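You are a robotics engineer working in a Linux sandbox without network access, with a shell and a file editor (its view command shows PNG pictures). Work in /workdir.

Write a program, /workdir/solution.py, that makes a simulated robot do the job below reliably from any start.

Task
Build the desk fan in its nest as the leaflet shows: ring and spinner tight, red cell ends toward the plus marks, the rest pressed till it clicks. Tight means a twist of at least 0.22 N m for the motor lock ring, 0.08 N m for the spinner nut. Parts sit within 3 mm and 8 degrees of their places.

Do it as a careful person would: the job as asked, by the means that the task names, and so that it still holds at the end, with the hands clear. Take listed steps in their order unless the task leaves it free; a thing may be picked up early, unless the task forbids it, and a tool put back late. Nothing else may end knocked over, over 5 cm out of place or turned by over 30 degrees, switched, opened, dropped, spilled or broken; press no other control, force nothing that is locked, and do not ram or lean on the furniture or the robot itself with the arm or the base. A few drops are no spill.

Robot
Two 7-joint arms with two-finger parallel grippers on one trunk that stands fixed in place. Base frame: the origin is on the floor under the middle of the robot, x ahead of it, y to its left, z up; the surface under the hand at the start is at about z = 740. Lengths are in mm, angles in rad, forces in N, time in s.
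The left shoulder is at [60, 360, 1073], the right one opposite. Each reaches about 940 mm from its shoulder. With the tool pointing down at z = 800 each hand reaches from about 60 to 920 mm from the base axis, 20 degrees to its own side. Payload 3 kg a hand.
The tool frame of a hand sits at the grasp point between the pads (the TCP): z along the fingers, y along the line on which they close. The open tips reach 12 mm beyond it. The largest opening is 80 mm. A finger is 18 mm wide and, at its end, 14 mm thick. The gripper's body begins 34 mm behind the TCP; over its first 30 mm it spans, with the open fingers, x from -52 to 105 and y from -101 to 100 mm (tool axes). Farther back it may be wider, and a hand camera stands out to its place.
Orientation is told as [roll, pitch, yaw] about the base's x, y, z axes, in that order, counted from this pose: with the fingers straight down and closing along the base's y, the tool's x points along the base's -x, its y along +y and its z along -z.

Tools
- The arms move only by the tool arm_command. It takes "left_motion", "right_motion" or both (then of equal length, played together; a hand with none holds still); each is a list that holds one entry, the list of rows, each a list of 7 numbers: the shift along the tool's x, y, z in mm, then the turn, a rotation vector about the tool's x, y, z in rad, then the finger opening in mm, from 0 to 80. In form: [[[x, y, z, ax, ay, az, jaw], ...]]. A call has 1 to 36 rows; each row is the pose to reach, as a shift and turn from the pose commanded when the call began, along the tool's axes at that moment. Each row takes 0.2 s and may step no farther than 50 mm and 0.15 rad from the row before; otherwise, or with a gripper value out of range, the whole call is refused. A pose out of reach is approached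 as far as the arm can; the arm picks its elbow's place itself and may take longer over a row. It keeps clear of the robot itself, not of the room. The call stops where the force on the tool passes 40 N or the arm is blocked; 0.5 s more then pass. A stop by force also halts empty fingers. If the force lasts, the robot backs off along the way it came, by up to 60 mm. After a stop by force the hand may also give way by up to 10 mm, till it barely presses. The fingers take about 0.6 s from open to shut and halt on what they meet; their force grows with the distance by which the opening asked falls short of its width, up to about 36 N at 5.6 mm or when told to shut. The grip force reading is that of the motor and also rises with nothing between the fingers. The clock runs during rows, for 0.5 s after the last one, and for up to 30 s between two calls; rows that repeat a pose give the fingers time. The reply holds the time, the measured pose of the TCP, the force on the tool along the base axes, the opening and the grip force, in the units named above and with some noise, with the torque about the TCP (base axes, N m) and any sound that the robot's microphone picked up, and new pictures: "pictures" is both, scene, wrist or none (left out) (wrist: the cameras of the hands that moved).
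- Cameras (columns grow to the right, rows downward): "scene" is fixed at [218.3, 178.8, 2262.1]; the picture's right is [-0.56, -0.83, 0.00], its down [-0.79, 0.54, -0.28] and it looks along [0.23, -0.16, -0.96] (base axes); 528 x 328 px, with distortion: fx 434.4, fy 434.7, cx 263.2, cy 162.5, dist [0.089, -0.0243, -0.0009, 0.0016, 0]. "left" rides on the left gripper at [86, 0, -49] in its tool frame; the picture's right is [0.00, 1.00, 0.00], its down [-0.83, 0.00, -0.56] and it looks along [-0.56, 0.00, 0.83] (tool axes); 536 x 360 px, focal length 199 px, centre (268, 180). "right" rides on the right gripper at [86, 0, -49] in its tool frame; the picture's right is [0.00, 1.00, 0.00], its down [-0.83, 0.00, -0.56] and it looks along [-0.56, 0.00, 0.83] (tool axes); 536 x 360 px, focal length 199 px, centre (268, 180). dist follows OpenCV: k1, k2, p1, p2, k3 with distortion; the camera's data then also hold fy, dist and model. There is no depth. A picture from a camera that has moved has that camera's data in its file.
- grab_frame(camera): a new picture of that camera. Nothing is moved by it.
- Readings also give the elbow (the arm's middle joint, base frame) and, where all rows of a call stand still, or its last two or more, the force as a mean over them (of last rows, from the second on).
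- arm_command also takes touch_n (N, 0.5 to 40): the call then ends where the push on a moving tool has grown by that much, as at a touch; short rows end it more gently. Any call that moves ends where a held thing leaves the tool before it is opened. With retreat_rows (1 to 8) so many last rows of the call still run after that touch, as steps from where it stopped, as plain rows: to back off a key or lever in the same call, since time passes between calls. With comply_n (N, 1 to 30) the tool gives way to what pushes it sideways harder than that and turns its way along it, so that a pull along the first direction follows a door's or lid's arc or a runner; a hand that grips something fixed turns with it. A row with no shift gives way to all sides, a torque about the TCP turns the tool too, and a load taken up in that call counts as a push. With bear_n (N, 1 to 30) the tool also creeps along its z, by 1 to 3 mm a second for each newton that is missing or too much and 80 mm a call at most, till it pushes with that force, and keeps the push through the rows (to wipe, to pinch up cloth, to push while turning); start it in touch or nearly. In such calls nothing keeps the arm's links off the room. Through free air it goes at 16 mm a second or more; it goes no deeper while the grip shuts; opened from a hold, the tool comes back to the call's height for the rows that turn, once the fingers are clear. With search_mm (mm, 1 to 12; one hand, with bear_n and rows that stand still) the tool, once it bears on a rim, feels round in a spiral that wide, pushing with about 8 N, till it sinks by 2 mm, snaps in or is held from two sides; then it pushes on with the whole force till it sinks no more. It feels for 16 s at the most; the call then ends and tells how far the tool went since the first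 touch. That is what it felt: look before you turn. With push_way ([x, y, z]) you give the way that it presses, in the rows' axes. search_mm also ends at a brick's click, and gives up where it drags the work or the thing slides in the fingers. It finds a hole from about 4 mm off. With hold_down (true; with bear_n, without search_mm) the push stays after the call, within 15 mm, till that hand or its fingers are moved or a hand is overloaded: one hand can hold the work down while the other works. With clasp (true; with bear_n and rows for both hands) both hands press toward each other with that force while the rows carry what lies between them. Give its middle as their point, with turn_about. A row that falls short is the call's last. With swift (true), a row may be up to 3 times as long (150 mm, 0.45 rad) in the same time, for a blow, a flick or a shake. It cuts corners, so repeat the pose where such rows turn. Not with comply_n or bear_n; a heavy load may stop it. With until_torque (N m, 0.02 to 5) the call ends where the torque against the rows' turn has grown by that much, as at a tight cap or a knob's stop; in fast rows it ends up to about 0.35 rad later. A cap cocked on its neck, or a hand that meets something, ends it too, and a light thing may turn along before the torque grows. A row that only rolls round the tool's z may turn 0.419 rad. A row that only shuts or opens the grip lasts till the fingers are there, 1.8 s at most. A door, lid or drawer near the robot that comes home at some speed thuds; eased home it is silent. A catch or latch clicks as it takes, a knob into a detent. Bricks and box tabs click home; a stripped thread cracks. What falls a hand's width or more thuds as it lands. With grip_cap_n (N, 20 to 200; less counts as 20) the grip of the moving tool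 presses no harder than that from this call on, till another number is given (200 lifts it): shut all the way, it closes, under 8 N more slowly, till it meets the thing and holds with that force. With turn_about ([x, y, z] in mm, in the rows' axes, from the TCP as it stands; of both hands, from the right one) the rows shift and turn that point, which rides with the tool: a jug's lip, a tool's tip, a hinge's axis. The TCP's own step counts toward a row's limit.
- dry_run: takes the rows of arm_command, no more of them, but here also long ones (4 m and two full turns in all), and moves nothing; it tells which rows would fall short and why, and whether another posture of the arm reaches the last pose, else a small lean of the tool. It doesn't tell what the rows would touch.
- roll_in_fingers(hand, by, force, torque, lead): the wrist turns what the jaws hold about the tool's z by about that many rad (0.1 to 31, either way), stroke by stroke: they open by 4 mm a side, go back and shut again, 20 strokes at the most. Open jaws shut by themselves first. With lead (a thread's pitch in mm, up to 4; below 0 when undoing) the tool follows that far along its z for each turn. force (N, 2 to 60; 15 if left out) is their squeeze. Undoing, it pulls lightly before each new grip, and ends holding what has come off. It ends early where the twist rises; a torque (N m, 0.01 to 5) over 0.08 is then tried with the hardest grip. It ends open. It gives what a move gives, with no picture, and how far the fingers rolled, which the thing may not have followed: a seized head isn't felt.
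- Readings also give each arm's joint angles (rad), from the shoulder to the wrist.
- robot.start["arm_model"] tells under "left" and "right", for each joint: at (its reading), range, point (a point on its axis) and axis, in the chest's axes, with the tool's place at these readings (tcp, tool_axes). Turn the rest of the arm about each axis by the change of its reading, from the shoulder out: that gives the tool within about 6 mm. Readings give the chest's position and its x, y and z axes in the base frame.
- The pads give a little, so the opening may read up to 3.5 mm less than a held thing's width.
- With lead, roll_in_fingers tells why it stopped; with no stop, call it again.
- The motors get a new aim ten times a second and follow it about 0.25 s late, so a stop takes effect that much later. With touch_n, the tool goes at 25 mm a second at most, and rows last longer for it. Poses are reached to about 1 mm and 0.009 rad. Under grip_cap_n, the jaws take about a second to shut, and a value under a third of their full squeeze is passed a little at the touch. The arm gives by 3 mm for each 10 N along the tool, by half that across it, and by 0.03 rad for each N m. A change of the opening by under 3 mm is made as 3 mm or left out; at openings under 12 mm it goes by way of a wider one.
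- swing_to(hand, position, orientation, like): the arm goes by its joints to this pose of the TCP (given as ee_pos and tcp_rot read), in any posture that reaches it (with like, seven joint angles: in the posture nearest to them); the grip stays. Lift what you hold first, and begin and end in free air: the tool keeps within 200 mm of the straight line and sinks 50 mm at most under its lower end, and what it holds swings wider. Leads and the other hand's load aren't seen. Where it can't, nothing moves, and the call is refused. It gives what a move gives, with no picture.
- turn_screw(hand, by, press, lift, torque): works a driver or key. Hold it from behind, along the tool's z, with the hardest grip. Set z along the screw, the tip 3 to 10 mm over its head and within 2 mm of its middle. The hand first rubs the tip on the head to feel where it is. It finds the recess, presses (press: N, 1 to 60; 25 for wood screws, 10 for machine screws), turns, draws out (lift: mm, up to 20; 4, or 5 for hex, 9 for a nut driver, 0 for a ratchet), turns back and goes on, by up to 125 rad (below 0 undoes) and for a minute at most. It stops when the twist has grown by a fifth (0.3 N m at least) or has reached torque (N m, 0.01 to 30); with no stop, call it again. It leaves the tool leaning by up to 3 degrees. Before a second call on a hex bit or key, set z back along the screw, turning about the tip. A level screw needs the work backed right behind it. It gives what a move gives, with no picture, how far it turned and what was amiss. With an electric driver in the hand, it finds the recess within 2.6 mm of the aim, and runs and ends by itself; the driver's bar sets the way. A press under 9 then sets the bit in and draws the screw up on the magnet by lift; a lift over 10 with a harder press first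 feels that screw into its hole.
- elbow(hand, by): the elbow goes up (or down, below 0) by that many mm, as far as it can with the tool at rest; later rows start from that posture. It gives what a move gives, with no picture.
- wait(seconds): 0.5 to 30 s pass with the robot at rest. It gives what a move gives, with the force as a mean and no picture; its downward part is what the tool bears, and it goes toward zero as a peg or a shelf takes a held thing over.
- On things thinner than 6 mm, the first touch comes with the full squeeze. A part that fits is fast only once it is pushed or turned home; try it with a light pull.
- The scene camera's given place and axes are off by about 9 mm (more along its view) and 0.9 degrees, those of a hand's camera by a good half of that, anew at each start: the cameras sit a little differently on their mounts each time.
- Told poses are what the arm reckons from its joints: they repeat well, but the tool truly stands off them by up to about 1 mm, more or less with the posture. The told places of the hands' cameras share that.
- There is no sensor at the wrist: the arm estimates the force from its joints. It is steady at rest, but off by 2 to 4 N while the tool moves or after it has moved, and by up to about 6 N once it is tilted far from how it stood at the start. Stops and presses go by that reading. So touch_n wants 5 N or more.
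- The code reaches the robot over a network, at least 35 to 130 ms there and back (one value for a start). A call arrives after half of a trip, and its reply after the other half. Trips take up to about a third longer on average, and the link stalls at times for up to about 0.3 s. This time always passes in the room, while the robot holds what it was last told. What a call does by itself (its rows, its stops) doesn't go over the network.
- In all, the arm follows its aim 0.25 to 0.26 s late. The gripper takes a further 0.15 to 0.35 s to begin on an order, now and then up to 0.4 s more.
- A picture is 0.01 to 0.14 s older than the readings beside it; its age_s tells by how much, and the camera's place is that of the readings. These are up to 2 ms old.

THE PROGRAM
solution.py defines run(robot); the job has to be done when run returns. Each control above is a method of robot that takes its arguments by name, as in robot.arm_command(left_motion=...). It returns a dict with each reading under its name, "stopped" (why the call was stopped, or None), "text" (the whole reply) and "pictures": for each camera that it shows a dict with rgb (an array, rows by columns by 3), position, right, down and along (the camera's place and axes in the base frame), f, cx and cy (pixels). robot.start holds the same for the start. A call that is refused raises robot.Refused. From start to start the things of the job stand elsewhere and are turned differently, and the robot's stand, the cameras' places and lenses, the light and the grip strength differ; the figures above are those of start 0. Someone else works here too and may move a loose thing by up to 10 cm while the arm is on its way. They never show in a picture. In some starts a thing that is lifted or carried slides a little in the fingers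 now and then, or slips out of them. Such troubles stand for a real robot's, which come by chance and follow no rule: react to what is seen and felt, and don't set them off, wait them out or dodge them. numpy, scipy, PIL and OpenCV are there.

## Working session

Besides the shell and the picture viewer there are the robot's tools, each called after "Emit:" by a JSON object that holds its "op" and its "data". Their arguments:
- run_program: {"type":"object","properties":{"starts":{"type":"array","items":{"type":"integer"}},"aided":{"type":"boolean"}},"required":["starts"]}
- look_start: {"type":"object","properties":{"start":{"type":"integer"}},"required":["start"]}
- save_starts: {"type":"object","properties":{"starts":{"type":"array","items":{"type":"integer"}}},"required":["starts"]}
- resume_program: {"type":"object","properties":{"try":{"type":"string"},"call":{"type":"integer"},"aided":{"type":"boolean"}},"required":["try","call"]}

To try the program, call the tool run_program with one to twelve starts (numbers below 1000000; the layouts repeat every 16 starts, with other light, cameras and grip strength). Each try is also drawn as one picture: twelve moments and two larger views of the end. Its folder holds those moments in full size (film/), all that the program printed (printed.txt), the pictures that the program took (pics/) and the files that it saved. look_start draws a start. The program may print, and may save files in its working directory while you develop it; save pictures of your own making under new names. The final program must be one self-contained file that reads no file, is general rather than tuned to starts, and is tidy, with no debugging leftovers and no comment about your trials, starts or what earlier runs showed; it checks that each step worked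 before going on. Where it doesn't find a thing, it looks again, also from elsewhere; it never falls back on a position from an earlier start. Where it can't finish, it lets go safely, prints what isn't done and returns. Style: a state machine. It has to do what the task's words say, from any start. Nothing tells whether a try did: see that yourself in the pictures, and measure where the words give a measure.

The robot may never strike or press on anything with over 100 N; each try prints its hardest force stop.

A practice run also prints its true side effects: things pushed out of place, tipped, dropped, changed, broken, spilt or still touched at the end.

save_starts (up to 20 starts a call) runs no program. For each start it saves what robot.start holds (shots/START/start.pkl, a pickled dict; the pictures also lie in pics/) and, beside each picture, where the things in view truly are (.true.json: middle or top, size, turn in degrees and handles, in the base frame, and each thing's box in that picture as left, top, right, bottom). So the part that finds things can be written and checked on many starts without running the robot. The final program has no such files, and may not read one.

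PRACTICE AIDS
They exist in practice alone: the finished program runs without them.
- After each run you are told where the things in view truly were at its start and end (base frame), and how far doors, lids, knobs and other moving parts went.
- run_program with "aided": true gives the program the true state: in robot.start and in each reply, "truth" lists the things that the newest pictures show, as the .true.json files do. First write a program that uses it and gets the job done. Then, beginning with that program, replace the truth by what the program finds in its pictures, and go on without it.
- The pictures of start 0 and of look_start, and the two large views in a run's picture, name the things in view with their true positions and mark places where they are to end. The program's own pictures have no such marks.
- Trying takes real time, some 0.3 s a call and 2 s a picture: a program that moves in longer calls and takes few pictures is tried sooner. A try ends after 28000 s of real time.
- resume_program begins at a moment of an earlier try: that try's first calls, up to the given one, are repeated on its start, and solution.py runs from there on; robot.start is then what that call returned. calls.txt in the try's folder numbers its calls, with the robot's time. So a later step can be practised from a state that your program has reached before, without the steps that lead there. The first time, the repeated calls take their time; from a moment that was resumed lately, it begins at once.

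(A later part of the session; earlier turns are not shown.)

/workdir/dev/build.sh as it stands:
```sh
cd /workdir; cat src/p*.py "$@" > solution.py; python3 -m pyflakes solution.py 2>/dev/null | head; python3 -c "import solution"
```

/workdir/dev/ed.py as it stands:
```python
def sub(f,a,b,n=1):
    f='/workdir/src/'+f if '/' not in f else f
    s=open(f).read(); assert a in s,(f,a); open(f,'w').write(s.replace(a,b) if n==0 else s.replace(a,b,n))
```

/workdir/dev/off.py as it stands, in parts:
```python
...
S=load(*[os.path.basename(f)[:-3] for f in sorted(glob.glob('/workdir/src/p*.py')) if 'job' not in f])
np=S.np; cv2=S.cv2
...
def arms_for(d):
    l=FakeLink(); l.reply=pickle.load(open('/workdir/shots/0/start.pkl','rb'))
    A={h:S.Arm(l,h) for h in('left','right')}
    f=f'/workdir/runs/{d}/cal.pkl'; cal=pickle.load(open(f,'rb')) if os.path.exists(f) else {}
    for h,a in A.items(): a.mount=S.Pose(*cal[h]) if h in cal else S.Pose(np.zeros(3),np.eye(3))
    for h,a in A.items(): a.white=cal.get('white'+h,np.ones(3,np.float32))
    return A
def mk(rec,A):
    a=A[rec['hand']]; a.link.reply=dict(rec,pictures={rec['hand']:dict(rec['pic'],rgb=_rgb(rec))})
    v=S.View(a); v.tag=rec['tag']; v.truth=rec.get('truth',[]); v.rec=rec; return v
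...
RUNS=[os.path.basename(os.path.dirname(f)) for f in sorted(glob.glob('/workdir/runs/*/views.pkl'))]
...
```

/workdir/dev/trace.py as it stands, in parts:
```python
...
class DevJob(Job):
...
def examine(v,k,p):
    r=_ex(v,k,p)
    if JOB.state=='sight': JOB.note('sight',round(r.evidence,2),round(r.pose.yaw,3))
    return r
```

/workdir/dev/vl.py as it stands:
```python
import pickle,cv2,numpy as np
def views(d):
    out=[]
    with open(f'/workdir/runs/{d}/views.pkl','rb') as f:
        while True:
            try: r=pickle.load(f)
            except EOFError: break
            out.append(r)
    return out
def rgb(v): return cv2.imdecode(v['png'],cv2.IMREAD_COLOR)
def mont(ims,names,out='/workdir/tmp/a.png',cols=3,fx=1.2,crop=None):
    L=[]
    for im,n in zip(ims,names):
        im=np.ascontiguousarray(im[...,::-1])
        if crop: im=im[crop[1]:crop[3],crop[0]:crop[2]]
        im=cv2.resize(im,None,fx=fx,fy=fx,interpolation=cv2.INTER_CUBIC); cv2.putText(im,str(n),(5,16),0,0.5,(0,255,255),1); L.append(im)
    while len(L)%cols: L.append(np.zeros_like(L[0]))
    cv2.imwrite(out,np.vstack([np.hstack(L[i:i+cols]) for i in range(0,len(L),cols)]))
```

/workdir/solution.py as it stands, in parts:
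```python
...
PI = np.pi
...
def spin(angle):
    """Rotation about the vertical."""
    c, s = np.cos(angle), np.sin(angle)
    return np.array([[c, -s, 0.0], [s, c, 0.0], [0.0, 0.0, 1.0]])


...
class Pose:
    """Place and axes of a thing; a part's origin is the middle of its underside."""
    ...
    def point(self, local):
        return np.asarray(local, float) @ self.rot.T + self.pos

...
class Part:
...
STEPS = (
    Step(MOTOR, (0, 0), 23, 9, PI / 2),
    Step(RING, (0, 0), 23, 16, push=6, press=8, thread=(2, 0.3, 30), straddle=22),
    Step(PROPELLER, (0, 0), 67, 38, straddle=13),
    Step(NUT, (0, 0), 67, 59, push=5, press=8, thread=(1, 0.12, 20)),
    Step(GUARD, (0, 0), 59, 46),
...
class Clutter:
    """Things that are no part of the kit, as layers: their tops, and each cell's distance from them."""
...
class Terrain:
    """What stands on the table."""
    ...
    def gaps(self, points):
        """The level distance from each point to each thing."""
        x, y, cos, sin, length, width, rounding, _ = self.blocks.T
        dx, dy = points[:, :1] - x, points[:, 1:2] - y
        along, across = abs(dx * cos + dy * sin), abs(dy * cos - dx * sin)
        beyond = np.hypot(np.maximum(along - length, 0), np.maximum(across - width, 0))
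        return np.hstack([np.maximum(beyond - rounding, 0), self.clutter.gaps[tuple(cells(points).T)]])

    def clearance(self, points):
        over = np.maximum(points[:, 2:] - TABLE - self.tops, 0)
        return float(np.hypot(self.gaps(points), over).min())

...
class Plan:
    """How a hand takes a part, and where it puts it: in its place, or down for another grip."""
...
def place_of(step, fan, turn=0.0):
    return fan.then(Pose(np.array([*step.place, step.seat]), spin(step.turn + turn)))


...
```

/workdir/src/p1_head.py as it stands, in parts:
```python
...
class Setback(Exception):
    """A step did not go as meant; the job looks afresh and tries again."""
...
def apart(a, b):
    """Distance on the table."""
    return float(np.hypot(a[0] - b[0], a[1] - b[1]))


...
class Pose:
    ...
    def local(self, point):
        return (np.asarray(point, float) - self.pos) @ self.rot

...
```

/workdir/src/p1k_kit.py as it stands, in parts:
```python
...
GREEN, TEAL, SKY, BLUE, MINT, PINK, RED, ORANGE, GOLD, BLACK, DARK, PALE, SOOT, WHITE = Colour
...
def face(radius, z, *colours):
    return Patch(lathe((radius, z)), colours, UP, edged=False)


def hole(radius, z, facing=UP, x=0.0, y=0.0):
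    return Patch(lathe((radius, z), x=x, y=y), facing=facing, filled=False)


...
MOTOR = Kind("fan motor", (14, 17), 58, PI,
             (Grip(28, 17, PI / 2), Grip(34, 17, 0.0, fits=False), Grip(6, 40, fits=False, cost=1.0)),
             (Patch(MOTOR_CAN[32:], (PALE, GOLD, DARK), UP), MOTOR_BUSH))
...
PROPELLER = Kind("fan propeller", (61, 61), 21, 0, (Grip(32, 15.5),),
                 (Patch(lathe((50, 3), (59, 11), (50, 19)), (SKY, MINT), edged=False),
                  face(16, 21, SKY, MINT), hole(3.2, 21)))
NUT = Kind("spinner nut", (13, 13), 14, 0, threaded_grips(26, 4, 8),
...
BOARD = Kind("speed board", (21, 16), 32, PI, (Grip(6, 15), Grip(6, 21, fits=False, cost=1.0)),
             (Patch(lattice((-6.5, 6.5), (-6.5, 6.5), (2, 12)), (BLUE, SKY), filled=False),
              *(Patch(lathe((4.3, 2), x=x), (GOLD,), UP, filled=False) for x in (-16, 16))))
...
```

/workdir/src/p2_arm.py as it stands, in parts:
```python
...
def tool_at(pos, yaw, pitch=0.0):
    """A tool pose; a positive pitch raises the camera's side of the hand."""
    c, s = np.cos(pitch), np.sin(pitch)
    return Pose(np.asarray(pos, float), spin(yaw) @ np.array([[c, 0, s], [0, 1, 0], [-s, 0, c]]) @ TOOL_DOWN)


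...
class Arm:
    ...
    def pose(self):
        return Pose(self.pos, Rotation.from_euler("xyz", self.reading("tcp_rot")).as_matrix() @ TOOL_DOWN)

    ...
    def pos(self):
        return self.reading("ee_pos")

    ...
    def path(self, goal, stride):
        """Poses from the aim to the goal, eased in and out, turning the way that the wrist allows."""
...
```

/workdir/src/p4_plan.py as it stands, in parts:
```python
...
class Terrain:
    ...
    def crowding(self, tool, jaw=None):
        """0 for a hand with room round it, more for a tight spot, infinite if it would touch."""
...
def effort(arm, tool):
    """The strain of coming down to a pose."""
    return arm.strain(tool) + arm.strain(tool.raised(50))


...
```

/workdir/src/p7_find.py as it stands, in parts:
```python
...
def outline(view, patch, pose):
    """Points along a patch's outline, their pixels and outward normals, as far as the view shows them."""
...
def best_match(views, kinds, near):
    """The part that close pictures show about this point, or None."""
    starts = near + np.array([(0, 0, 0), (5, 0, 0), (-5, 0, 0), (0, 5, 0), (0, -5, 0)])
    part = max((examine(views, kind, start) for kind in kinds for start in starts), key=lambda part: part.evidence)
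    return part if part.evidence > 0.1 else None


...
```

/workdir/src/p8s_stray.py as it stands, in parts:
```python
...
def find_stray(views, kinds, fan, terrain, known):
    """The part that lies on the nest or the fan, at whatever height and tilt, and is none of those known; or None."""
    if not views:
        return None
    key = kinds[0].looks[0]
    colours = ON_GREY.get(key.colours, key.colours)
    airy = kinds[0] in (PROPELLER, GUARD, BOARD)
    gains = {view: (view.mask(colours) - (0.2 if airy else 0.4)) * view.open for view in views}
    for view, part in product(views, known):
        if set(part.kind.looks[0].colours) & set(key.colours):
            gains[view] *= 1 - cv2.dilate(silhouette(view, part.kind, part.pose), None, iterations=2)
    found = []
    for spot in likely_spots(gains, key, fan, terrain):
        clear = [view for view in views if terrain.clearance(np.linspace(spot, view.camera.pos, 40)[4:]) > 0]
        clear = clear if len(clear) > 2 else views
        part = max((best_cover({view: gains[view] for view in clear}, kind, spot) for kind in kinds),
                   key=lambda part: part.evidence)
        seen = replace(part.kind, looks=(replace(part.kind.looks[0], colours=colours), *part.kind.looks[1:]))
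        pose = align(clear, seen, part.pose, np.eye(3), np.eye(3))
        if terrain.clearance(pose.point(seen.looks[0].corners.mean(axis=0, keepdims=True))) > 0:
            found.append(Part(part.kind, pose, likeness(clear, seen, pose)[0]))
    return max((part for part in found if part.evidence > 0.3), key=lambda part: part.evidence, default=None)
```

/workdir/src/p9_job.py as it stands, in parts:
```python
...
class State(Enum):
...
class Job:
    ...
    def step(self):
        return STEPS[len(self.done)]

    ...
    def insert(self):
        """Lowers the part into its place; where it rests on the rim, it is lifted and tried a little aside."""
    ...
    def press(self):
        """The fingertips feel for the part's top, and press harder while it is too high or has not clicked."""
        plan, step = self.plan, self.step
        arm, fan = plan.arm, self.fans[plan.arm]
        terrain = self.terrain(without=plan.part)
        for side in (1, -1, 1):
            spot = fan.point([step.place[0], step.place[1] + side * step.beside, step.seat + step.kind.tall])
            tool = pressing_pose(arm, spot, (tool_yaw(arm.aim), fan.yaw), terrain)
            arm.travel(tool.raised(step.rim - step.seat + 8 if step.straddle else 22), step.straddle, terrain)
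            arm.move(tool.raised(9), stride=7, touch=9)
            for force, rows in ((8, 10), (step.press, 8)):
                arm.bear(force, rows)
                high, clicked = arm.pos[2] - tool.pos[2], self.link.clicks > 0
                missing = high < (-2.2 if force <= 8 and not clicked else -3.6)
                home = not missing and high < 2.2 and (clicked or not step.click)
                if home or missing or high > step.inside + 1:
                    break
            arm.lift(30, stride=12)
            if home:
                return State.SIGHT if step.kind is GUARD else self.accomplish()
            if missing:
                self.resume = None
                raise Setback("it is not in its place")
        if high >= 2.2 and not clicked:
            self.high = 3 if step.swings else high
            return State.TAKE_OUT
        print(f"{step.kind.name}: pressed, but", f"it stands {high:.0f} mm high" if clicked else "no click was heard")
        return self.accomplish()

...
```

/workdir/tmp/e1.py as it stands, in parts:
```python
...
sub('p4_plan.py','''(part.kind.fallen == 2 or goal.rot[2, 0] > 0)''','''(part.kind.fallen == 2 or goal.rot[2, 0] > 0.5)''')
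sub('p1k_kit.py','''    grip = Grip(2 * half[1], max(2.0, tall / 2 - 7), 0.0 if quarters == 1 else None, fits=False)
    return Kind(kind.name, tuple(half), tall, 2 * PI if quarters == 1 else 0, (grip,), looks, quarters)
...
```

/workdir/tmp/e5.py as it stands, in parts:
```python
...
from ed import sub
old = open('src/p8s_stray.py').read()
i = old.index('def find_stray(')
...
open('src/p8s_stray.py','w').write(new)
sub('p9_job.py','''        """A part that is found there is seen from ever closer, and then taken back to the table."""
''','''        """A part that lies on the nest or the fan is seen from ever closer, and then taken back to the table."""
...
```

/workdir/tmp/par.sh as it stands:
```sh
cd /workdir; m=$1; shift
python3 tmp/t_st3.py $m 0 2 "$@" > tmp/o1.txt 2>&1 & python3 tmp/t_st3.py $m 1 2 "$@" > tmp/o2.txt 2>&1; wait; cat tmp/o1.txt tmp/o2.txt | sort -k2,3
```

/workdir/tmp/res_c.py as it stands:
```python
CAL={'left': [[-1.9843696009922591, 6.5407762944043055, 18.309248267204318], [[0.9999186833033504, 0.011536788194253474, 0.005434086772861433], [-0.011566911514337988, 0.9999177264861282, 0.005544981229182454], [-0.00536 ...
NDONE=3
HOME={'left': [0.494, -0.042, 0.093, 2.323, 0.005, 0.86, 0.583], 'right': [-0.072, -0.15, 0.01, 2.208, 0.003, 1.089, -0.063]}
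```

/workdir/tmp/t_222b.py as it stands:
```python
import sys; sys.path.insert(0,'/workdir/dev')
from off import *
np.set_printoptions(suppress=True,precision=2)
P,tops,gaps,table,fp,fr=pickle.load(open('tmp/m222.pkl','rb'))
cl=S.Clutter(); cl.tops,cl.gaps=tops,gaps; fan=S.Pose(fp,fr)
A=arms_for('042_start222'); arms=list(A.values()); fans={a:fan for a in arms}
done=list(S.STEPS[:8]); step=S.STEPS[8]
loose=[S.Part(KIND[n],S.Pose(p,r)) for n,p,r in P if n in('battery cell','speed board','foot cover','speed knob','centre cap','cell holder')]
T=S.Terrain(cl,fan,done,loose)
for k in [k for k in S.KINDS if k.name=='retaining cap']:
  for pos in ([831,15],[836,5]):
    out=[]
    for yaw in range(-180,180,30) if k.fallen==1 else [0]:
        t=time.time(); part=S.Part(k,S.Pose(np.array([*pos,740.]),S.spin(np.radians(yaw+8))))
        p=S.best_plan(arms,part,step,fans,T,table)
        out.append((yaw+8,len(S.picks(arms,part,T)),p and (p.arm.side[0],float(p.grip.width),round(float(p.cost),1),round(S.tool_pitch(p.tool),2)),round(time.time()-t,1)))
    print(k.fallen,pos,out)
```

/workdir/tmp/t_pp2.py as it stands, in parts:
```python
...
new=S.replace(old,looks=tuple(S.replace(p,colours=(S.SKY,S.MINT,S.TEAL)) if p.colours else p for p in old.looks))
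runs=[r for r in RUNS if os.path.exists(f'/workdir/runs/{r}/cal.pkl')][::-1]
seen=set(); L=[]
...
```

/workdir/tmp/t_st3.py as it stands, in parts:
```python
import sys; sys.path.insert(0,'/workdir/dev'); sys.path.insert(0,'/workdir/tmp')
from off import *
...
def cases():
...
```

```bash
cd /workdir && cat > tmp/t_mot.py <<'EOF'
import glob,re,numpy as np
np.set_printoptions(suppress=True,precision=1,linewidth=200)
rows=[]
for f in sorted(glob.glob('runs/0[234]*/trace.txt')):
    d=f.split('/')[1]
    if d[:3]<'028': continue
    L=open(f).read().split('\n')
    goal=None; seq=[]
    for l in L:
        m=re.match(r'# fan .* goal \[\s*(\S+)\s+(\S+)\s*\]',l)
        if m and not seq: goal=np.array([float(m[1]),float(m[2])])
        m=re.match(r'\d+ insert:fan_motor (.) .* p=(\[.*?\]) r=(\[.*?\]) F=(\[.*?\]).* H=([-\d.]+)',l)
        if m: seq.append((m[1],np.array(eval(m[2])),eval(m[3])[2],np.array(eval(m[4])),float(m[5]),'bear_n' in l))
        elif seq and 'insert:' not in l: break
    b=[i for i,s in enumerate(seq) if s[5]]
    if not b or goal is None or b[0]<2: continue
    i=b[0]; base=seq[i-2][3]; s=seq[i]
    rows.append((s[4],d,s[0],round(s[2],1),int(goal[0]),s[3][:2]-base[:2],seq[i-2][1][:2]-goal,s[1][:2]-goal,sum(1 for j in b if j-1 not in b)))
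for r in sorted(rows,key=lambda r:-r[0])[:42]: print(*r)
ok=[r for r in rows if r[0]<9]; bad=[r for r in rows if r[0]>=9]
for nm,G in(('ok',ok),('bad',bad)): print(nm,len(G),np.mean([r[5] for r in G],0),np.std([r[5] for r in G],0),np.mean([r[6] for r in G],0),np.mean([r[7] for r in G],0))
import collections
for key in (lambda r:(r[2],round(r[3]/1.57)),lambda r:round(r[4],-1)):
    c=collections.defaultdict(list)
    for r in rows: c[key(r)].append(r[0]>=9)
    print({k:(sum(v),len(v)) for k,v in sorted(c.items())})
EOF
python3 tmp/t_mot.py
```

```text
13.2 031_start148 r -0.0 585 [-2.2 -1.7] [0.2 0.1] [0.6 0.6] 2
13.1 038_start9 r -0.0 535 [-0.1 -0.2] [0.5 0.2] [1.  0.5] 3
13.0 030_start137 r 0.0 536 [-0.6 -1.9] [1.6 0.1] [1.4 0.2] 3
12.9 028_start118 l -0.0 535 [-1.3  1.4] [-0.3 -0.4] [ 0.4 -0.6] 4
12.9 029_start128 r -0.0 684 [-0.4 -0.9] [ 0.4 -0.1] [0.8 0. ] 2
12.9 030_start126 r 0.0 685 [-0.1 -0.2] [-0.1 -0.6] [0.6 0.2] 3
12.9 033_start160 r -0.0 685 [-0.8 -0.2] [-0.3 -0.3] [1.1 0.5] 2
12.8 040_start19 r 0.0 735 [-2.2  0.7] [0.  0.3] [0.7 0.3] 4
12.6 030_start139 r -0.0 683 [0.6 1.2] [ 0.4 -0.4] [ 0.3 -0. ] 2
11.6 029_start126 r -0.0 684 [-4.8 -1.9] [ 0.  -0.2] [-0.2  0. ] 3
11.6 033_start155 r -0.0 686 [-5.  -1.2] [0.  0.2] [-0.3  0.7] 1
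11.5 040_start17 l 0.0 635 [-1.3  2. ] [-0.2 -0.2] [-1.1 -0.8] 1
11.4 029_start129 l 0.0 636 [-4.8  2.8] [ 0.5 -0.1] [0.2 0.2] 1
11.4 030_start141 l -0.0 735 [-4.8  1.6] [-0.1  0.3] [0.3 0.4] 1
11.4 033_start159 r 0.0 684 [-4.4 -2.7] [0.4 0.4] [0.8 0.1] 1
11.4 036_start4 r -0.0 585 [-4.2 -3. ] [ 1.  -0.2] [0.8 0.2] 1
11.3 031_start144 r 0.0 685 [-4.6 -1.9] [ 0.5 -0.8] [0.3 0.6] 1
11.3 031_start152 l -0.0 633 [-3.8  2.4] [ 1.2 -0.3] [0.6 0. ] 1
11.3 042_start212 r 0.0 586 [-1.6 -1.7] [0.  0.2] [ 0.3 -0.1] 1
11.2 038_start11 r 0.0 685 [-4.1  0.5] [0.3 0.2] [0.3 0.3] 1
11.2 042_start222 r 0.0 684 [-3.8 -2.3] [-0.4  0.3] [-0.8  0.3] 1
11.1 033_start164 r 0.0 582 [-2.3 -2.7] [0.5 0. ] [ 0.6 -0.3] 1
11.0 030_start136 l 0.0 633 [-4.3  2.8] [-0.6 -0.1] [-0.2  0.2] 1
10.9 037_start1 l 0.0 636 [-2.5 -0.1] [0.3 0. ] [-0.1 -0.1] 1
10.8 036_start1 l 0.0 636 [-5.9  1.8] [-0.1 -0. ] [-0.2  0.1] 1
10.5 028_start112 r 0.0 686 [-3. -4.] [-0.5 -0. ] [-0.1  0.3] 1
7.6 038_start6 r -0.0 536 [-0.4 -1.3] [ 0.1 -0.1] [-0.4 -0.6] 1
7.4 028_start116 r -0.0 584 [-0.2 -1.3] [0.5 0.5] [ 0.4 -0.2] 1
5.3 031_start143 l -0.0 684 [-0.8 -0.7] [0.3 0.2] [-0.6  0.7] 1
5.3 033_start156 r -0.0 586 [-2.8 -1.6] [-0. -0.] [-0.3  0.1] 1
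3.6 037_start2 r -0.0 634 [-2.7  0.8] [0.3 0.2] [-0.1  0.3] 1
0.9 030_start135 l -0.0 684 [1.5 1.4] [-0.1  0.1] [-0.5  0.1] 1
0.3 028_start123 r -0.0 684 [-2.6  3.4] [-0.2  0.1] [-0. -0.] 1
0.3 036_start3 r 0.0 734 [-1.7 -2.4] [-0.6  0.2] [0.1 0.5] 1
0.2 028_start117 l -0.0 735 [-0.5  1. ] [ 0.4 -0. ] [0.2 0. ] 1
0.2 029_start132 r -0.0 586 [-2.5 -2.3] [-0.1 -0. ] [0.3 0.6] 1
0.2 031_start145 l -0.0 633 [-0.1  0.7] [ 0. -0.] [ 0.9 -0.4] 1
0.2 032_start148 r 0.0 585 [-2.6 -0.5] [-0.3  0.3] [-0.6  1.2] 1
0.2 036_start2 r -0.0 634 [-4.7 -1.2] [-0.2  0.2] [-0.6  0.7] 1
0.2 037_start3 r 0.0 734 [-2.4 -0.7] [-0.2  0.3] [ 0.4 -0.1] 1
0.2 038_start12 r 0.0 583 [-0.6 -1.5] [0.2 0.2] [0.8 0.4] 1
0.1 030_start138 r 0.0 633 [-2.6 -2.2] [-0.3 -0.6] [ 0.4 -0.1] 1
ok 66 [-2.5 -0.5] [1.5 1.9] [ 0. -0.] [0.2 0.1]
bad 26 [-2.8 -0.4] [1.8 1.9] [ 0.2 -0.1] [0.3 0.1]
{('l', 0): (8, 34), ('r', 0): (18, 58)}
{530: (0, 5), 540: (3, 5), 580: (3, 9), 590: (1, 4), 630: (2, 13), 640: (4, 12), 680: (9, 25), 690: (2, 3), 730: (0, 9), 740: (2, 7)}
```

```bash
cd /workdir && cat > tmp/t_222c.py <<'EOF'
exec(open('tmp/t_222b.py').read().split("for k in [k for")[0])
for tip in (2,5,8):
  for arm in arms:
    ok=[]
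    for pitch in np.arange(-0.7,0.9,0.05):
        ys=[]
        for yaw in range(-180,180,5):
            lift=tip+S.TIP*np.cos(pitch)+9*abs(np.sin(pitch))
            tool=S.tool_at([831,15,740+lift],np.radians(yaw),pitch)
            if S.effort(arm,tool)+T.crowding(tool,24)<np.inf: ys.append(yaw)
        if ys: ok.append((round(float(pitch),2),ys[0],ys[-1],len(ys)))
    print(tip,arm.side,ok)
EOF
python3 tmp/t_222c.py; sed -n 1,60p tmp/res.py
```

```text
2 left [(0.35, 150, 150, 1)]
2 right []
5 left [(0.35, 150, 165, 2), (0.4, 175, 175, 1)]
5 right []
8 left [(0.35, 150, 170, 5), (0.4, 175, 175, 1)]
8 right []


# throwaway: go on from a recorded moment
def run(robot):
    global JOB
    JOB=s=DevJob(robot); cal=pickle.load(open('/workdir/runs/'+FROM+'/cal.pkl','rb')) if False else CAL
    for a in s.arms:
        a.mount=Pose(*map(np.array,cal[a.side])); s.fans[a]=Pose(*map(np.array,cal['fan'+a.side])); a.white=np.float32(cal['white'+a.side]); a.home=HOME[a.side]
    s.calibrated=True; s.done=list(STEPS[:NDONE]); first=[True]
    s.locate=lambda: State.RECOVER
    acc=s.accomplish
    s.accomplish=lambda: (acc(),State.FINISH)[1]
    try: JOB.run()
    except Exception: print(traceback.format_exc()[-900:])
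```

```bash
cd /workdir && cat > tmp/e6.py <<'EOF'
import sys
sys.path.insert(0,'dev')
from ed import sub
sub('p1k_kit.py','''(50, 19)), (SKY, MINT), edged=False),
                  face(16, 21, SKY, MINT), hole(3.2, 21)))''','''(50, 19)), (SKY, MINT, TEAL), edged=False),
                  face(16, 21, SKY, MINT, TEAL), hole(3.2, 21)))''')
sub('p9_job.py','''            if missing:
                self.resume = None
                raise Setback("it is not in its place")
''','''            if missing:
                self.resume, self.high = None, step.inside / 2
                if step.kind in (MOTOR, BOARD):     # it may stand cocked, with its shaft beside the fingertips
                    return State.TAKE_OUT
                raise Setback("it is not in its place")
''')
EOF
python3 tmp/e6.py; cat tmp/mkres.py | head -30; cat > tmp/t_pp3.py <<'EOF'
import sys; sys.path.insert(0,'/workdir/dev')
from off import *
from off import _views
cv2.setNumThreads(1)
np.set_printoptions(suppress=True,precision=2)
new=S.PROPELLER
old=S.replace(new,looks=tuple(S.replace(p,colours=(S.SKY,S.MINT)) if p.colours else p for p in new.looks))
runs=[r for r in RUNS if os.path.exists(f'/workdir/runs/{r}/cal.pkl') and r[:3]>='025']
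D=[]
for d in runs:
    R=_views(d); A=arms_for(d)
    recs=[r for r in R if r['tag']=='approach:fan_propeller'][:2]
    if len(recs)<2: continue
    views=[mk(r,A) for r in recs]; near=recs[0]['part'][0]
    a,b=[S.best_match(views,[k],near) for k in (old,new)]
    D.append((d,a and round(a.evidence,2),b and round(b.evidence,2),a and b and round(S.apart(a.pose.pos,b.pose.pos),2)))
print(len(D)); print(sorted(D,key=lambda r:r[1] or 0)[:8]); print(sorted(D,key=lambda r:r[2] or 0)[:8]); print(sorted(D,key=lambda r:-(r[3] or 0))[:5])
EOF
python3 tmp/t_pp3.py; sed -n 30,45p tmp/t_st3.py
```

```text
import sys,pickle,numpy as np
d,n=sys.argv[1],int(sys.argv[2]); cal=pickle.load(open(f'/workdir/runs/{d}/cal.pkl','rb'))
c={k:([np.asarray(x).tolist() for x in v] if isinstance(v,tuple) else v.tolist()) for k,v in cal.items()}
st=pickle.load(open('/workdir/shots/0/start.pkl','rb'))
open('/workdir/tmp/res_c.py','w').write(f"CAL={c!r}\nNDONE={n}\nHOME={ {h:list(st[h+'_joint angles']) for h in ('left','right')}!r}\n")
106
[('025_start101', None, None, None), ('028_start115', None, None, None), ('029_start126', None, None, None), ('042_start212', 1.07, 1.22, 0.03), ('029_start132', 1.14, 1.17, 0.0), ('029_start127', 1.15, 1.19, 0.0), ('038_start9', 1.15, 1.19, 0.1), ('030_start127', 1.16, 1.2, 0.01)]
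[('025_start101', None, None, None), ('028_start115', None, None, None), ('029_start126', None, None, None), ('029_start132', 1.14, 1.17, 0.0), ('029_start127', 1.15, 1.19, 0.0), ('033_start160', 1.17, 1.19, 0.06), ('037_start5', 1.16, 1.19, 0.0), ('038_start9', 1.15, 1.19, 0.1)]
[('031_start149', 1.18, 1.22, 0.99), ('036_start4', 1.18, 1.21, 0.73), ('029_start131', 1.18, 1.21, 0.13), ('037_start2', 1.2, 1.23, 0.1), ('038_start9', 1.15, 1.19, 0.1)]
  for n,(i,d,t,co,fi,fan,known,terrain) in enumerate(cases()):
    if n%parts!=part or ids and i not in ids: continue
    A=arms_for(d); V=[mk(r,A) for r in co+(fi if which=='f' else [])]
    kinds=[x for x in S.KINDS if x.name==t['name'] and x.fallen<2]
    t0=time.time(); p=S.find_stray(V,kinds,fan,terrain,known)
    print(f"{i:9} {t['name'][-12:]:13}",fan.local(t['centre']).round(),'tilt',t['tilt'],f'{time.time()-t0:.0f}s |',*(('None',) if p is None else (p.kind.fallen,(T.centre(p)-t['centre']).round(1),f'tilt {T.tilt(p.pose):.0f} ev {p.evidence:.2f}','OK' if np.linalg.norm(T.centre(p)-t['centre'])<6 else 'WRONG')),flush=True)
```

```bash
cd /workdir && cat >> tmp/t_pp3.py <<'EOF'
EOF
cat > tmp/t_pp4.py <<'EOF'
exec(open('tmp/t_pp3.py').read().split("runs=[")[0])
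ims=[]
for d in ('031_start149','036_start4'):
    R=_views(d); A=arms_for(d)
    recs=[r for r in R if r['tag']=='approach:fan_propeller'][:2]
    views=[mk(r,A) for r in recs]; near=recs[0]['part'][0]
    for k in (old,new):
        print(d,[(S.examine(views,k,near+o).pose.pos[:2],round(S.examine(views,k,near+o).evidence,3)) for o in np.array([(0,0,0),(5,0,0),(-5,0,0),(0,5,0),(0,-5,0)])])
EOF
python3 tmp/t_pp4.py; sed -e 's/if n%parts!=part or ids and i not in ids: continue/if "propeller" not in t["name"]: continue/' tmp/t_st3.py > tmp/t_st4.py; (python3 tmp/t_st4.py f 0 1 > tmp/o1.txt 2>&1 & python3 tmp/t_st4.py c 0 1 > tmp/o2.txt 2>&1; wait); cat tmp/o1.txt; echo; cat tmp/o2.txt
```

```text
031_start149 [(array([ 801.13, -156.78]), 1.177), (array([ 801.13, -156.8 ]), 1.177), (array([ 800.94, -156.81]), 1.178), (array([ 801.13, -156.78]), 1.177), (array([ 801.13, -157.78]), 1.179)]
031_start149 [(array([ 801.13, -156.78]), 1.223), (array([ 801.13, -156.8 ]), 1.224), (array([ 800.94, -156.81]), 1.225), (array([ 801.13, -156.78]), 1.223), (array([ 801.13, -157.78]), 1.219)]
036_start4 [(array([ 655.85, -246.73]), 1.18), (array([ 655.84, -246.74]), 1.18), (array([ 649.56, -248.29]), 0.166), (array([ 655.84, -246.74]), 1.18), (array([ 655.97, -247.46]), 1.178)]
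036_start4 [(array([ 655.85, -246.73]), 1.205), (array([ 655.84, -246.74]), 1.205), (array([ 649.56, -248.29]), 0.205), (array([ 655.84, -246.74]), 1.205), (array([ 655.97, -247.46]), 1.211)]
2         an propeller  [-4.  6. 42.] tilt 25 1s | 0 [ 1.4  0.7 -1.1] tilt 25 ev 0.72 OK
5         an propeller  [  63. -109.   30.] tilt 26 1s | 0 [-3.8 -0.4  0. ] tilt 25 ev 0.72 OK
8         an propeller  [  21. -120.   32.] tilt 27 1s | 0 [1.7 3.6 0.6] tilt 26 ev 0.72 OK
11        an propeller  [ 24. -26.  56.] tilt 44 2s | 0 [-264.5  206.6   14.7] tilt 55 ev 0.70 WRONG
037_4_2   an propeller  [ 11. -31.  67.] tilt 17 1s | 0 [0.4 2.6 0.3] tilt 14 ev 0.67 OK
038_11_2  an propeller  [  7. -18.  49.] tilt 7 1s | 0 [2.5 0.3 0.4] tilt 7 ev 0.69 OK
038_12_2  an propeller  [  40. -136.   13.] tilt 4 1s | 0 [-1.5  2.5  0.2] tilt 3 ev 0.75 OK
038_13_2  an propeller  [  4. -60.  60.] tilt 15 1s | 0 [-1.7  3.9 -2.3] tilt 14 ev 0.70 OK
038_9_2   an propeller  [  28. -109.   32.] tilt 29 2s | 0 [-1.4  1.5  0.3] tilt 28 ev 0.73 OK

2         an propeller  [-4.  6. 42.] tilt 25 1s | 0 [ 1.2  0.6 -1.5] tilt 24 ev 0.72 OK
5         an propeller  [  63. -109.   30.] tilt 26 1s | 0 [-6.   9.6 -2. ] tilt 27 ev 0.77 WRONG
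8         an propeller  [  21. -120.   32.] tilt 27 1s | 0 [-0.1 12.1 -2.9] tilt 31 ev 0.78 WRONG
11        an propeller  [ 24. -26.  56.] tilt 44 2s | 0 [-2.6 -0.6 -0.8] tilt 44 ev 0.68 OK
037_4_2   an propeller  [ 11. -31.  67.] tilt 17 1s | 0 [ 0.2  2.8 -0. ] tilt 15 ev 0.69 OK
038_11_2  an propeller  [  7. -18.  49.] tilt 7 1s | 0 [ 3.1  0.5 -0.2] tilt 5 ev 0.69 OK
038_12_2  an propeller  [  40. -136.   13.] tilt 4 1s | 0 [-1.2  3.1  0.4] tilt 8 ev 0.76 OK
038_13_2  an propeller  [  4. -60.  60.] tilt 15 1s | 0 [-0.9  3.2 -2.3] tilt 15 ev 0.69 OK
038_9_2   an propeller  [  28. -109.   32.] tilt 29 1s | 0 [-1.3  1.3 -1.1] tilt 29 ev 0.76 OK
```

```bash
cd /workdir && sed -e 's/^cv2.setNumThreads(1)/S.ON_GREY[(S.SKY,S.MINT,S.TEAL)]=(S.SKY,S.MINT); cv2.setNumThreads(1)/' tmp/t_st4.py > tmp/t_st5.py; python3 tmp/t_st5.py f 0 1; cat > tmp/t_st6.py <<'EOF'
exec(open('tmp/t_st3.py').read().split("if __name__")[0])
for i,d,t,co,fi,fan,known,terrain in cases():
    if i!='11': continue
    A=arms_for(d); V=[mk(r,A) for r in co+fi]
    p=S.find_stray(V,[S.PROPELLER],fan,terrain,known); print(d,p.pose.pos,fan.local(p.pose.pos),[(k.kind.name,k.pose.pos.round()) for k in known])
    ims=[]
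    for v in V:
        im=v.rgb.astype(np.uint8).copy()
        for q in S.outline(v,S.PROPELLER.looks[0],p.pose)[1]: cv2.circle(im,tuple(np.int32(q)),1,(255,0,0),-1)
        ims.append(im)
    mont(ims,range(len(ims)),cols=4,fx=0.7)
    break
EOF
python3 tmp/t_st6.py
```

```text
2         an propeller  [-4.  6. 42.] tilt 25 1s | 0 [ 1.4  0.7 -1.1] tilt 25 ev 0.72 OK
5         an propeller  [  63. -109.   30.] tilt 26 1s | 0 [-3.8 -0.3  0. ] tilt 25 ev 0.67 OK
8         an propeller  [  21. -120.   32.] tilt 27 1s | 0 [1.7 3.5 0.6] tilt 26 ev 0.69 OK
11        an propeller  [ 24. -26.  56.] tilt 44 2s | 0 [-264.3  205.4   15.3] tilt 56 ev 0.69 WRONG
037_4_2   an propeller  [ 11. -31.  67.] tilt 17 1s | 0 [0.4 2.7 0.3] tilt 14 ev 0.67 OK
038_11_2  an propeller  [  7. -18.  49.] tilt 7 1s | 0 [2.4 0.3 0.4] tilt 7 ev 0.69 OK
038_12_2  an propeller  [  40. -136.   13.] tilt 4 1s | 0 [-1.5  2.5  0.2] tilt 3 ev 0.70 OK
038_13_2  an propeller  [  4. -60.  60.] tilt 15 1s | 0 [-1.6  3.9 -2.3] tilt 14 ev 0.69 OK
038_9_2   an propeller  [  28. -109.   32.] tilt 29 2s | 0 [-1.4  1.6  0.3] tilt 28 ev 0.69 OK
035_start8 [389.70988817 315.79928383 804.73216284] [-245.42186933  187.041667     64.73216284] [('fan motor', array([609.,  98., 749.])), ('front guard', array([709., 360., 740.])), ('speed board', array([559., -40., 740.])), ('motor lock ring', array([591.,  12., 746.])), ('spinner nut', array([ 448., -208.,  740.])), ('centre cap', array([421., 355., 740.])), ('retaining cap', array([487., 474., 740.])), ('retaining cap', array([554., 280., 740.])), ('retaining cap', array([518., 427., 740.])), ('retaining cap', array([406., 444., 740.])), ('battery cell', array([ 603., -353.,  740.])), ('battery cell', array([ 754., -313.,  740.])), ('foot cover', array([651., 497., 740.])),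 ('speed knob', array([481., 263., 740.]))]
```

View /workdir/tmp/a.png

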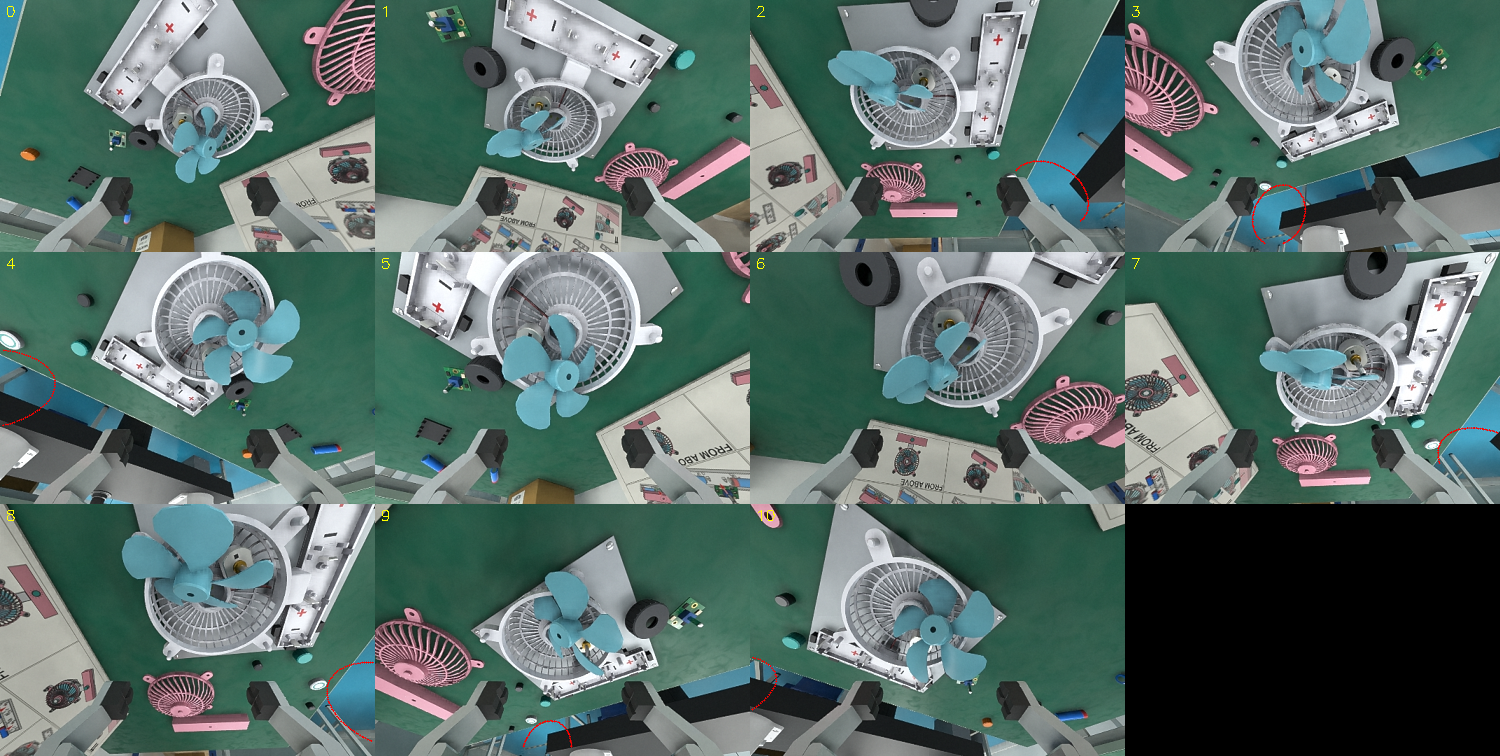

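```bash
cd /workdir && sh tmp/par.sh f > tmp/before.txt; cat > tmp/e7.py <<'EOF'
import sys
sys.path.insert(0,'dev')
from ed import sub
sub('p8s_stray.py','''    found = []
    for spot in likely_spots''','''    found, nest = [], Terrain(Clutter(), fan, [], [])
    for spot in likely_spots''')
sub('p8s_stray.py','''        if terrain.clearance(pose.point(seen.looks[0].corners.mean(axis=0, keepdims=True))) > 0:
''','''        middle = pose.point(seen.looks[0].corners.mean(axis=0, keepdims=True))
        if terrain.clearance(middle) > 0 and nest.gaps(middle).min() < seen.radius + 25:
''')
EOF
python3 tmp/e7.py; sh tmp/par.sh f > tmp/after.txt; for f in before after; do echo $f $(grep -c OK tmp/$f.txt) $(grep -c WRONG tmp/$f.txt) $(grep -c None tmp/$f.txt); done; diff <(sed -E 's/ [0-9]+s \|/ |/' tmp/before.txt | sort) <(sed -E 's/ [0-9]+s \|/ |/' tmp/after.txt | sort)
cat > tmp/res2.py <<'EOF'


# throwaway: go on from the moment at which the motor stood cocked
def run(robot):
    global JOB
    JOB=s=DevJob(robot); cal=CAL
    for a in s.arms:
        a.mount=Pose(*map(np.array,cal[a.side])); s.fans[a]=Pose(*map(np.array,cal['fan'+a.side])); a.white=np.float32(cal['white'+a.side]); a.home=HOME[a.side]
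    s.calibrated=True; s.arms[0].parked=True; arm=s.arms[1]; arm.jaw=0
    part=Part(MOTOR,Pose(np.array([465.5,-243.4,740.]),spin(0.248+PI/2))); s.parts=[part]
    s.plan=Plan(arm,part,MOTOR.grips[0],tool_at([465.5,-243.4,769.2],0.248),44.0,0.0,place_of(STEPS[0],s.fans[arm]))
    s.high=STEPS[0].inside/2
    s.locate=lambda: State.TAKE_OUT
    acc=s.accomplish
    s.accomplish=lambda: (acc(),State.FINISH)[1]
    try: JOB.run()
    except Exception: print(traceback.format_exc()[-900:])
EOF
python3 tmp/mkres.py 042_start212 0; cat dev/build.sh; sh dev/build.sh dev/trace.py tmp/res_c.py tmp/res2.py; python3 -c "import ast;ast.parse(open('solution.py').read())"; tail -25 solution.py | cut -c1-120 | head -12
```

```text
Still running in the background as job /tmp/bash_jobs.1000/76df392f113b (pid 14666).
```

```bash
cd /workdir; cat /tmp/bash_jobs.1000/76df392f113b/stdout; wc -l tmp/before.txt tmp/o1.txt tmp/o2.txt; ps aux | grep t_st | head
```

```text
   0 tmp/before.txt
  40 tmp/o1.txt
  43 tmp/o2.txt
  83 total
agent    14695  0.0  0.0   4320  2688 ?        S    09:49   0:00 grep t_st
```

```bash
cd /workdir && kill -- -$(cat /tmp/bash_jobs.1000/76df392f113b/pid); sleep 1; cat tmp/o1.txt tmp/o2.txt > tmp/before.txt; grep -c "nest = " src/p8s_stray.py; python3 - <<'EOF'
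import re,numpy as np
rad={'lock ring':26.5,'propeller':61,'spinner nut':13,'guard':96,'ining cap':8,'centre cap':15,'cell':33.7,'board':26.4,'cover':103,'knob':12}
n=0
for l in open('/workdir/tmp/before.txt'):
    m=re.findall(r'\[(.*?)\]',l); 
    if len(m)<2: continue
    r=[v for k,v in rad.items() if k in l][0]
    p=np.array(m[0].split(),float)+np.array(m[1].split(),float)
    gap=np.hypot(max(0,-165-p[0],p[0]-70),max(0,abs(p[1])-115)); n+=1
    if gap>r+15: print(round(gap),r,l.strip())
print(n)
EOF
cat > tmp/e7.py <<'EOF'
import sys
sys.path.insert(0,'dev')
from ed import sub
sub('p8s_stray.py','''    found = []
    for spot in likely_spots''','''    found, nest = [], Terrain(Clutter(), fan, [], [])
    for spot in likely_spots''')
sub('p8s_stray.py','''        if terrain.clearance(pose.point(seen.looks[0].corners.mean(axis=0, keepdims=True))) > 0:
''','''        middle = pose.point(seen.looks[0].corners.mean(axis=0, keepdims=True))
        if terrain.clearance(middle) > 0 and nest.gaps(middle).min() < seen.radius + 25:
''')
EOF
python3 tmp/e7.py; timeout 60 python3 tmp/t_st4.py f 0 1 | head -5
cat > tmp/res2.py <<'EOF'


# throwaway: go on from the moment at which the motor stood cocked
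def run(robot):
    global JOB
    JOB=s=DevJob(robot); cal=CAL
    for a in s.arms:
        a.mount=Pose(*map(np.array,cal[a.side])); s.fans[a]=Pose(*map(np.array,cal['fan'+a.side])); a.white=np.float32(cal['white'+a.side]); a.home=HOME[a.side]
    s.calibrated=True; s.arms[0].parked=True; arm=s.arms[1]; arm.jaw=0
    part=Part(MOTOR,Pose(np.array([465.5,-243.4,740.]),spin(0.248+PI/2))); s.parts=[part]
    s.plan=Plan(arm,part,MOTOR.grips[0],tool_at([465.5,-243.4,769.2],0.248),44.0,0.0,place_of(STEPS[0],s.fans[arm]))
    s.high=STEPS[0].inside/2
    s.locate=lambda: State.TAKE_OUT
    acc=s.accomplish
    s.accomplish=lambda: (acc(),State.FINISH)[1]
    try: JOB.run()
    except Exception: print(traceback.format_exc()[-900:])
EOF
python3 tmp/mkres.py 042_start212 0; cat dev/build.sh; sh dev/build.sh dev/trace.py tmp/res_c.py tmp/res2.py; python3 -c "import ast;ast.parse(open('solution.py').read())"; grep -c "^CAL=" solution.py
```

```text
0
39 15 16        centre cap    [-35. 154.   5.] tilt 0 25s | 0 [ 1.4 -0.2 -0.2] tilt 3 ev 0.62 OK
50 15 38        centre cap    [-57. 165.   5.] tilt 0 19s | 0 [-1.2 -0.1 -0.4] tilt 1 ev 0.61 OK
86 33.7 48        battery cell  [-60. -57.  15.] tilt 22 18s | 0 [-190.8  177.4    2.7] tilt 16 ev 0.31 WRONG
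100 61 11        an propeller  [ 24. -26.  56.] tilt 44 2s | 0 [-264.5  206.6   14.7] tilt 55 ev 0.70 WRONG
74 33.7 39        battery cell  [ 146. -117.    9.] tilt 0 12s | 0 [-2.  -0.5 -0.7] tilt 1 ev 0.94 OK
43 26.4 41        speed board   [ -22. -165.   10.] tilt 121 21s | 0 [-186.3  225.2   90.8] tilt 2 ev 0.34 WRONG
78
2         an propeller  [-4.  6. 42.] tilt 25 1s | 0 [ 1.4  0.7 -1.1] tilt 25 ev 0.72 OK
5         an propeller  [  63. -109.   30.] tilt 26 1s | 0 [-3.8 -0.4  0. ] tilt 25 ev 0.72 OK
8         an propeller  [  21. -120.   32.] tilt 27 1s | 0 [1.7 3.6 0.6] tilt 26 ev 0.72 OK
11        an propeller  [ 24. -26.  56.] tilt 44 2s | 0 [-2.7 -0.4 -0.2] tilt 44 ev 0.68 OK
037_4_2   an propeller  [ 11. -31.  67.] tilt 17 1s | 0 [0.4 2.6 0.3] tilt 14 ev 0.67 OK
cd /workdir; cat src/p*.py "$@" > solution.py; python3 -m pyflakes solution.py 2>/dev/null | head; python3 -c "import solution"
1
Traceback (most recent call last):
  File "/workdir/tmp/t_st4.py", line 35, in <module>
    print(f"{i:9} {t['name'][-12:]:13}",fan.local(t['centre']).round(),'tilt',t['tilt'],f'{time.time()-t0:.0f}s |',*(('None',) if p is None else (p.kind.fallen,(T.centre(p)-t['centre']).round(1),f'tilt {T.tilt(p.pose):.0f} ev {p.evidence:.2f}','OK' if np.linalg.norm(T.centre(p)-t['centre'])<6 else 'WRONG')),flush=True)
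    ~~~~~^^^^^^^^^^^^^^^^^^^^^^^^^^^^^^^^^^^^^^^^^^^^^^^^^^^^^^^^^^^^^^^^^^^^^^^^^^^^^^^^^^^^^^^^^^^^^^^^^^^^^^^^^^^^^^^^^^^^^^^^^^^^^^^^^^^^^^^^^^^^^^^^^^^^^^^^^^^^^^^^^^^^^^^^^^^^^^^^^^^^^^^^^^^^^^^^^^^^^^^^^^^^^^^^^^^^^^^^^^^^^^^^^^^^^^^^^^^^^^^^^^^^^^^^^^^^^^^^^^^^^^^^^^^^^^^^^^^^^^^^^^^^^^^^^^^^^^^^^^^^^^^^^^^^^^^
BrokenPipeError: [Errno 32] Broken pipe
Exception ignored on flushing sys.stdout:
BrokenPipeError: [Errno 32] Broken pipe
```

Emit:
{"op": "resume_program", "data": {"try": "041_start212", "call": 80, "aided": true}}

```text
start 212: the program ran to its end; ended at 536 s after 142 calls; force stops 0; side effects: none; picture: runs/043_start212/film.png
truly, at the start (base frame, mm): fan motor middle [465.0, -244.0, 769.0], turned 104.0 degrees; fan propeller middle [655.0, -250.0, 750.0], turned -90.0 degrees; front guard middle [566.0, 212.0, 763.0], turned -82.0 degrees; speed board middle [778.0, -325.0, 756.0], turned 37.0 degrees; motor lock ring middle [592.0, -461.0, 750.0], turned -83.0 degrees; spinner nut middle [378.0, -336.0, 747.0], turned 53.0 degrees; centre cap middle [439.0, 225.0, 745.0], turned -46.0 degrees; retaining cap middle [350.0, 38.0, 746.0], turned 111.0 degrees; retaining cap middle [389.0, -167.0, 746.0], turned -139.0 degrees; retaining cap middle [357.0, 92.0, 746.0], turned 72.0 degrees; retaining cap middle [685.0, 326.0, 746.0], turned 17.0 degrees; battery cell middle [746.0, -164.0, 749.0], turned -97.0 degrees; battery cell middle [426.0, -464.0, 749.0], turned -115.0 degrees; foot cover middle [505.0, 411.0, 750.0], turned 155.0 degrees; speed knob middle [352.0, 149.0, 748.0], turned 42.0 degrees; desk fan cell holder middle [515.0, -365.0, 745.0], turned -90.0 degrees
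truly, at the end (base frame, mm): fan motor middle [575.0, -20.0, 782.0], turned 93.0 degrees; fan propeller middle [655.0, -250.0, 750.0], turned -90.0 degrees; front guard middle [566.0, 212.0, 763.0], turned -82.0 degrees; speed board middle [778.0, -325.0, 756.0], turned 37.0 degrees; motor lock ring middle [592.0, -461.0, 750.0], turned -83.0 degrees; spinner nut middle [378.0, -336.0, 747.0], turned 53.0 degrees; centre cap middle [439.0, 225.0, 745.0], turned -46.0 degrees; retaining cap middle [350.0, 38.0, 746.0], turned 111.0 degrees; retaining cap middle [389.0, -167.0, 746.0], turned -139.0 degrees; retaining cap middle [357.0, 92.0, 746.0], turned 72.0 degrees; retaining cap middle [685.0, 326.0, 746.0], turned 17.0 degrees; battery cell middle [746.0, -164.0, 749.0], turned -97.0 degrees; battery cell middle [426.0, -464.0, 749.0], turned -115.0 degrees; foot cover middle [505.0, 411.0, 750.0], turned 155.0 degrees; speed knob middle [352.0, 149.0, 748.0], turned 42.0 degrees; desk fan cell holder middle [515.0, -365.0, 745.0], turned -90.0 degrees
fan motor: it does not sit right, and is taken out again
fan motor: the part slipped out of the fingers
fan motor: no hand can take it
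fan motor: no hand can take it
fan motor: it is not where it was seen
fan motor: it is nowhere to be seen
fan motor: it is not where it was seen
Not done: fan motor, motor lock ring, fan propeller, spinner nut, front guard, retaining cap, retaining cap, retaining cap, retaining cap, centre cap, battery cell, battery cell, speed board, foot cover, speed knob
```

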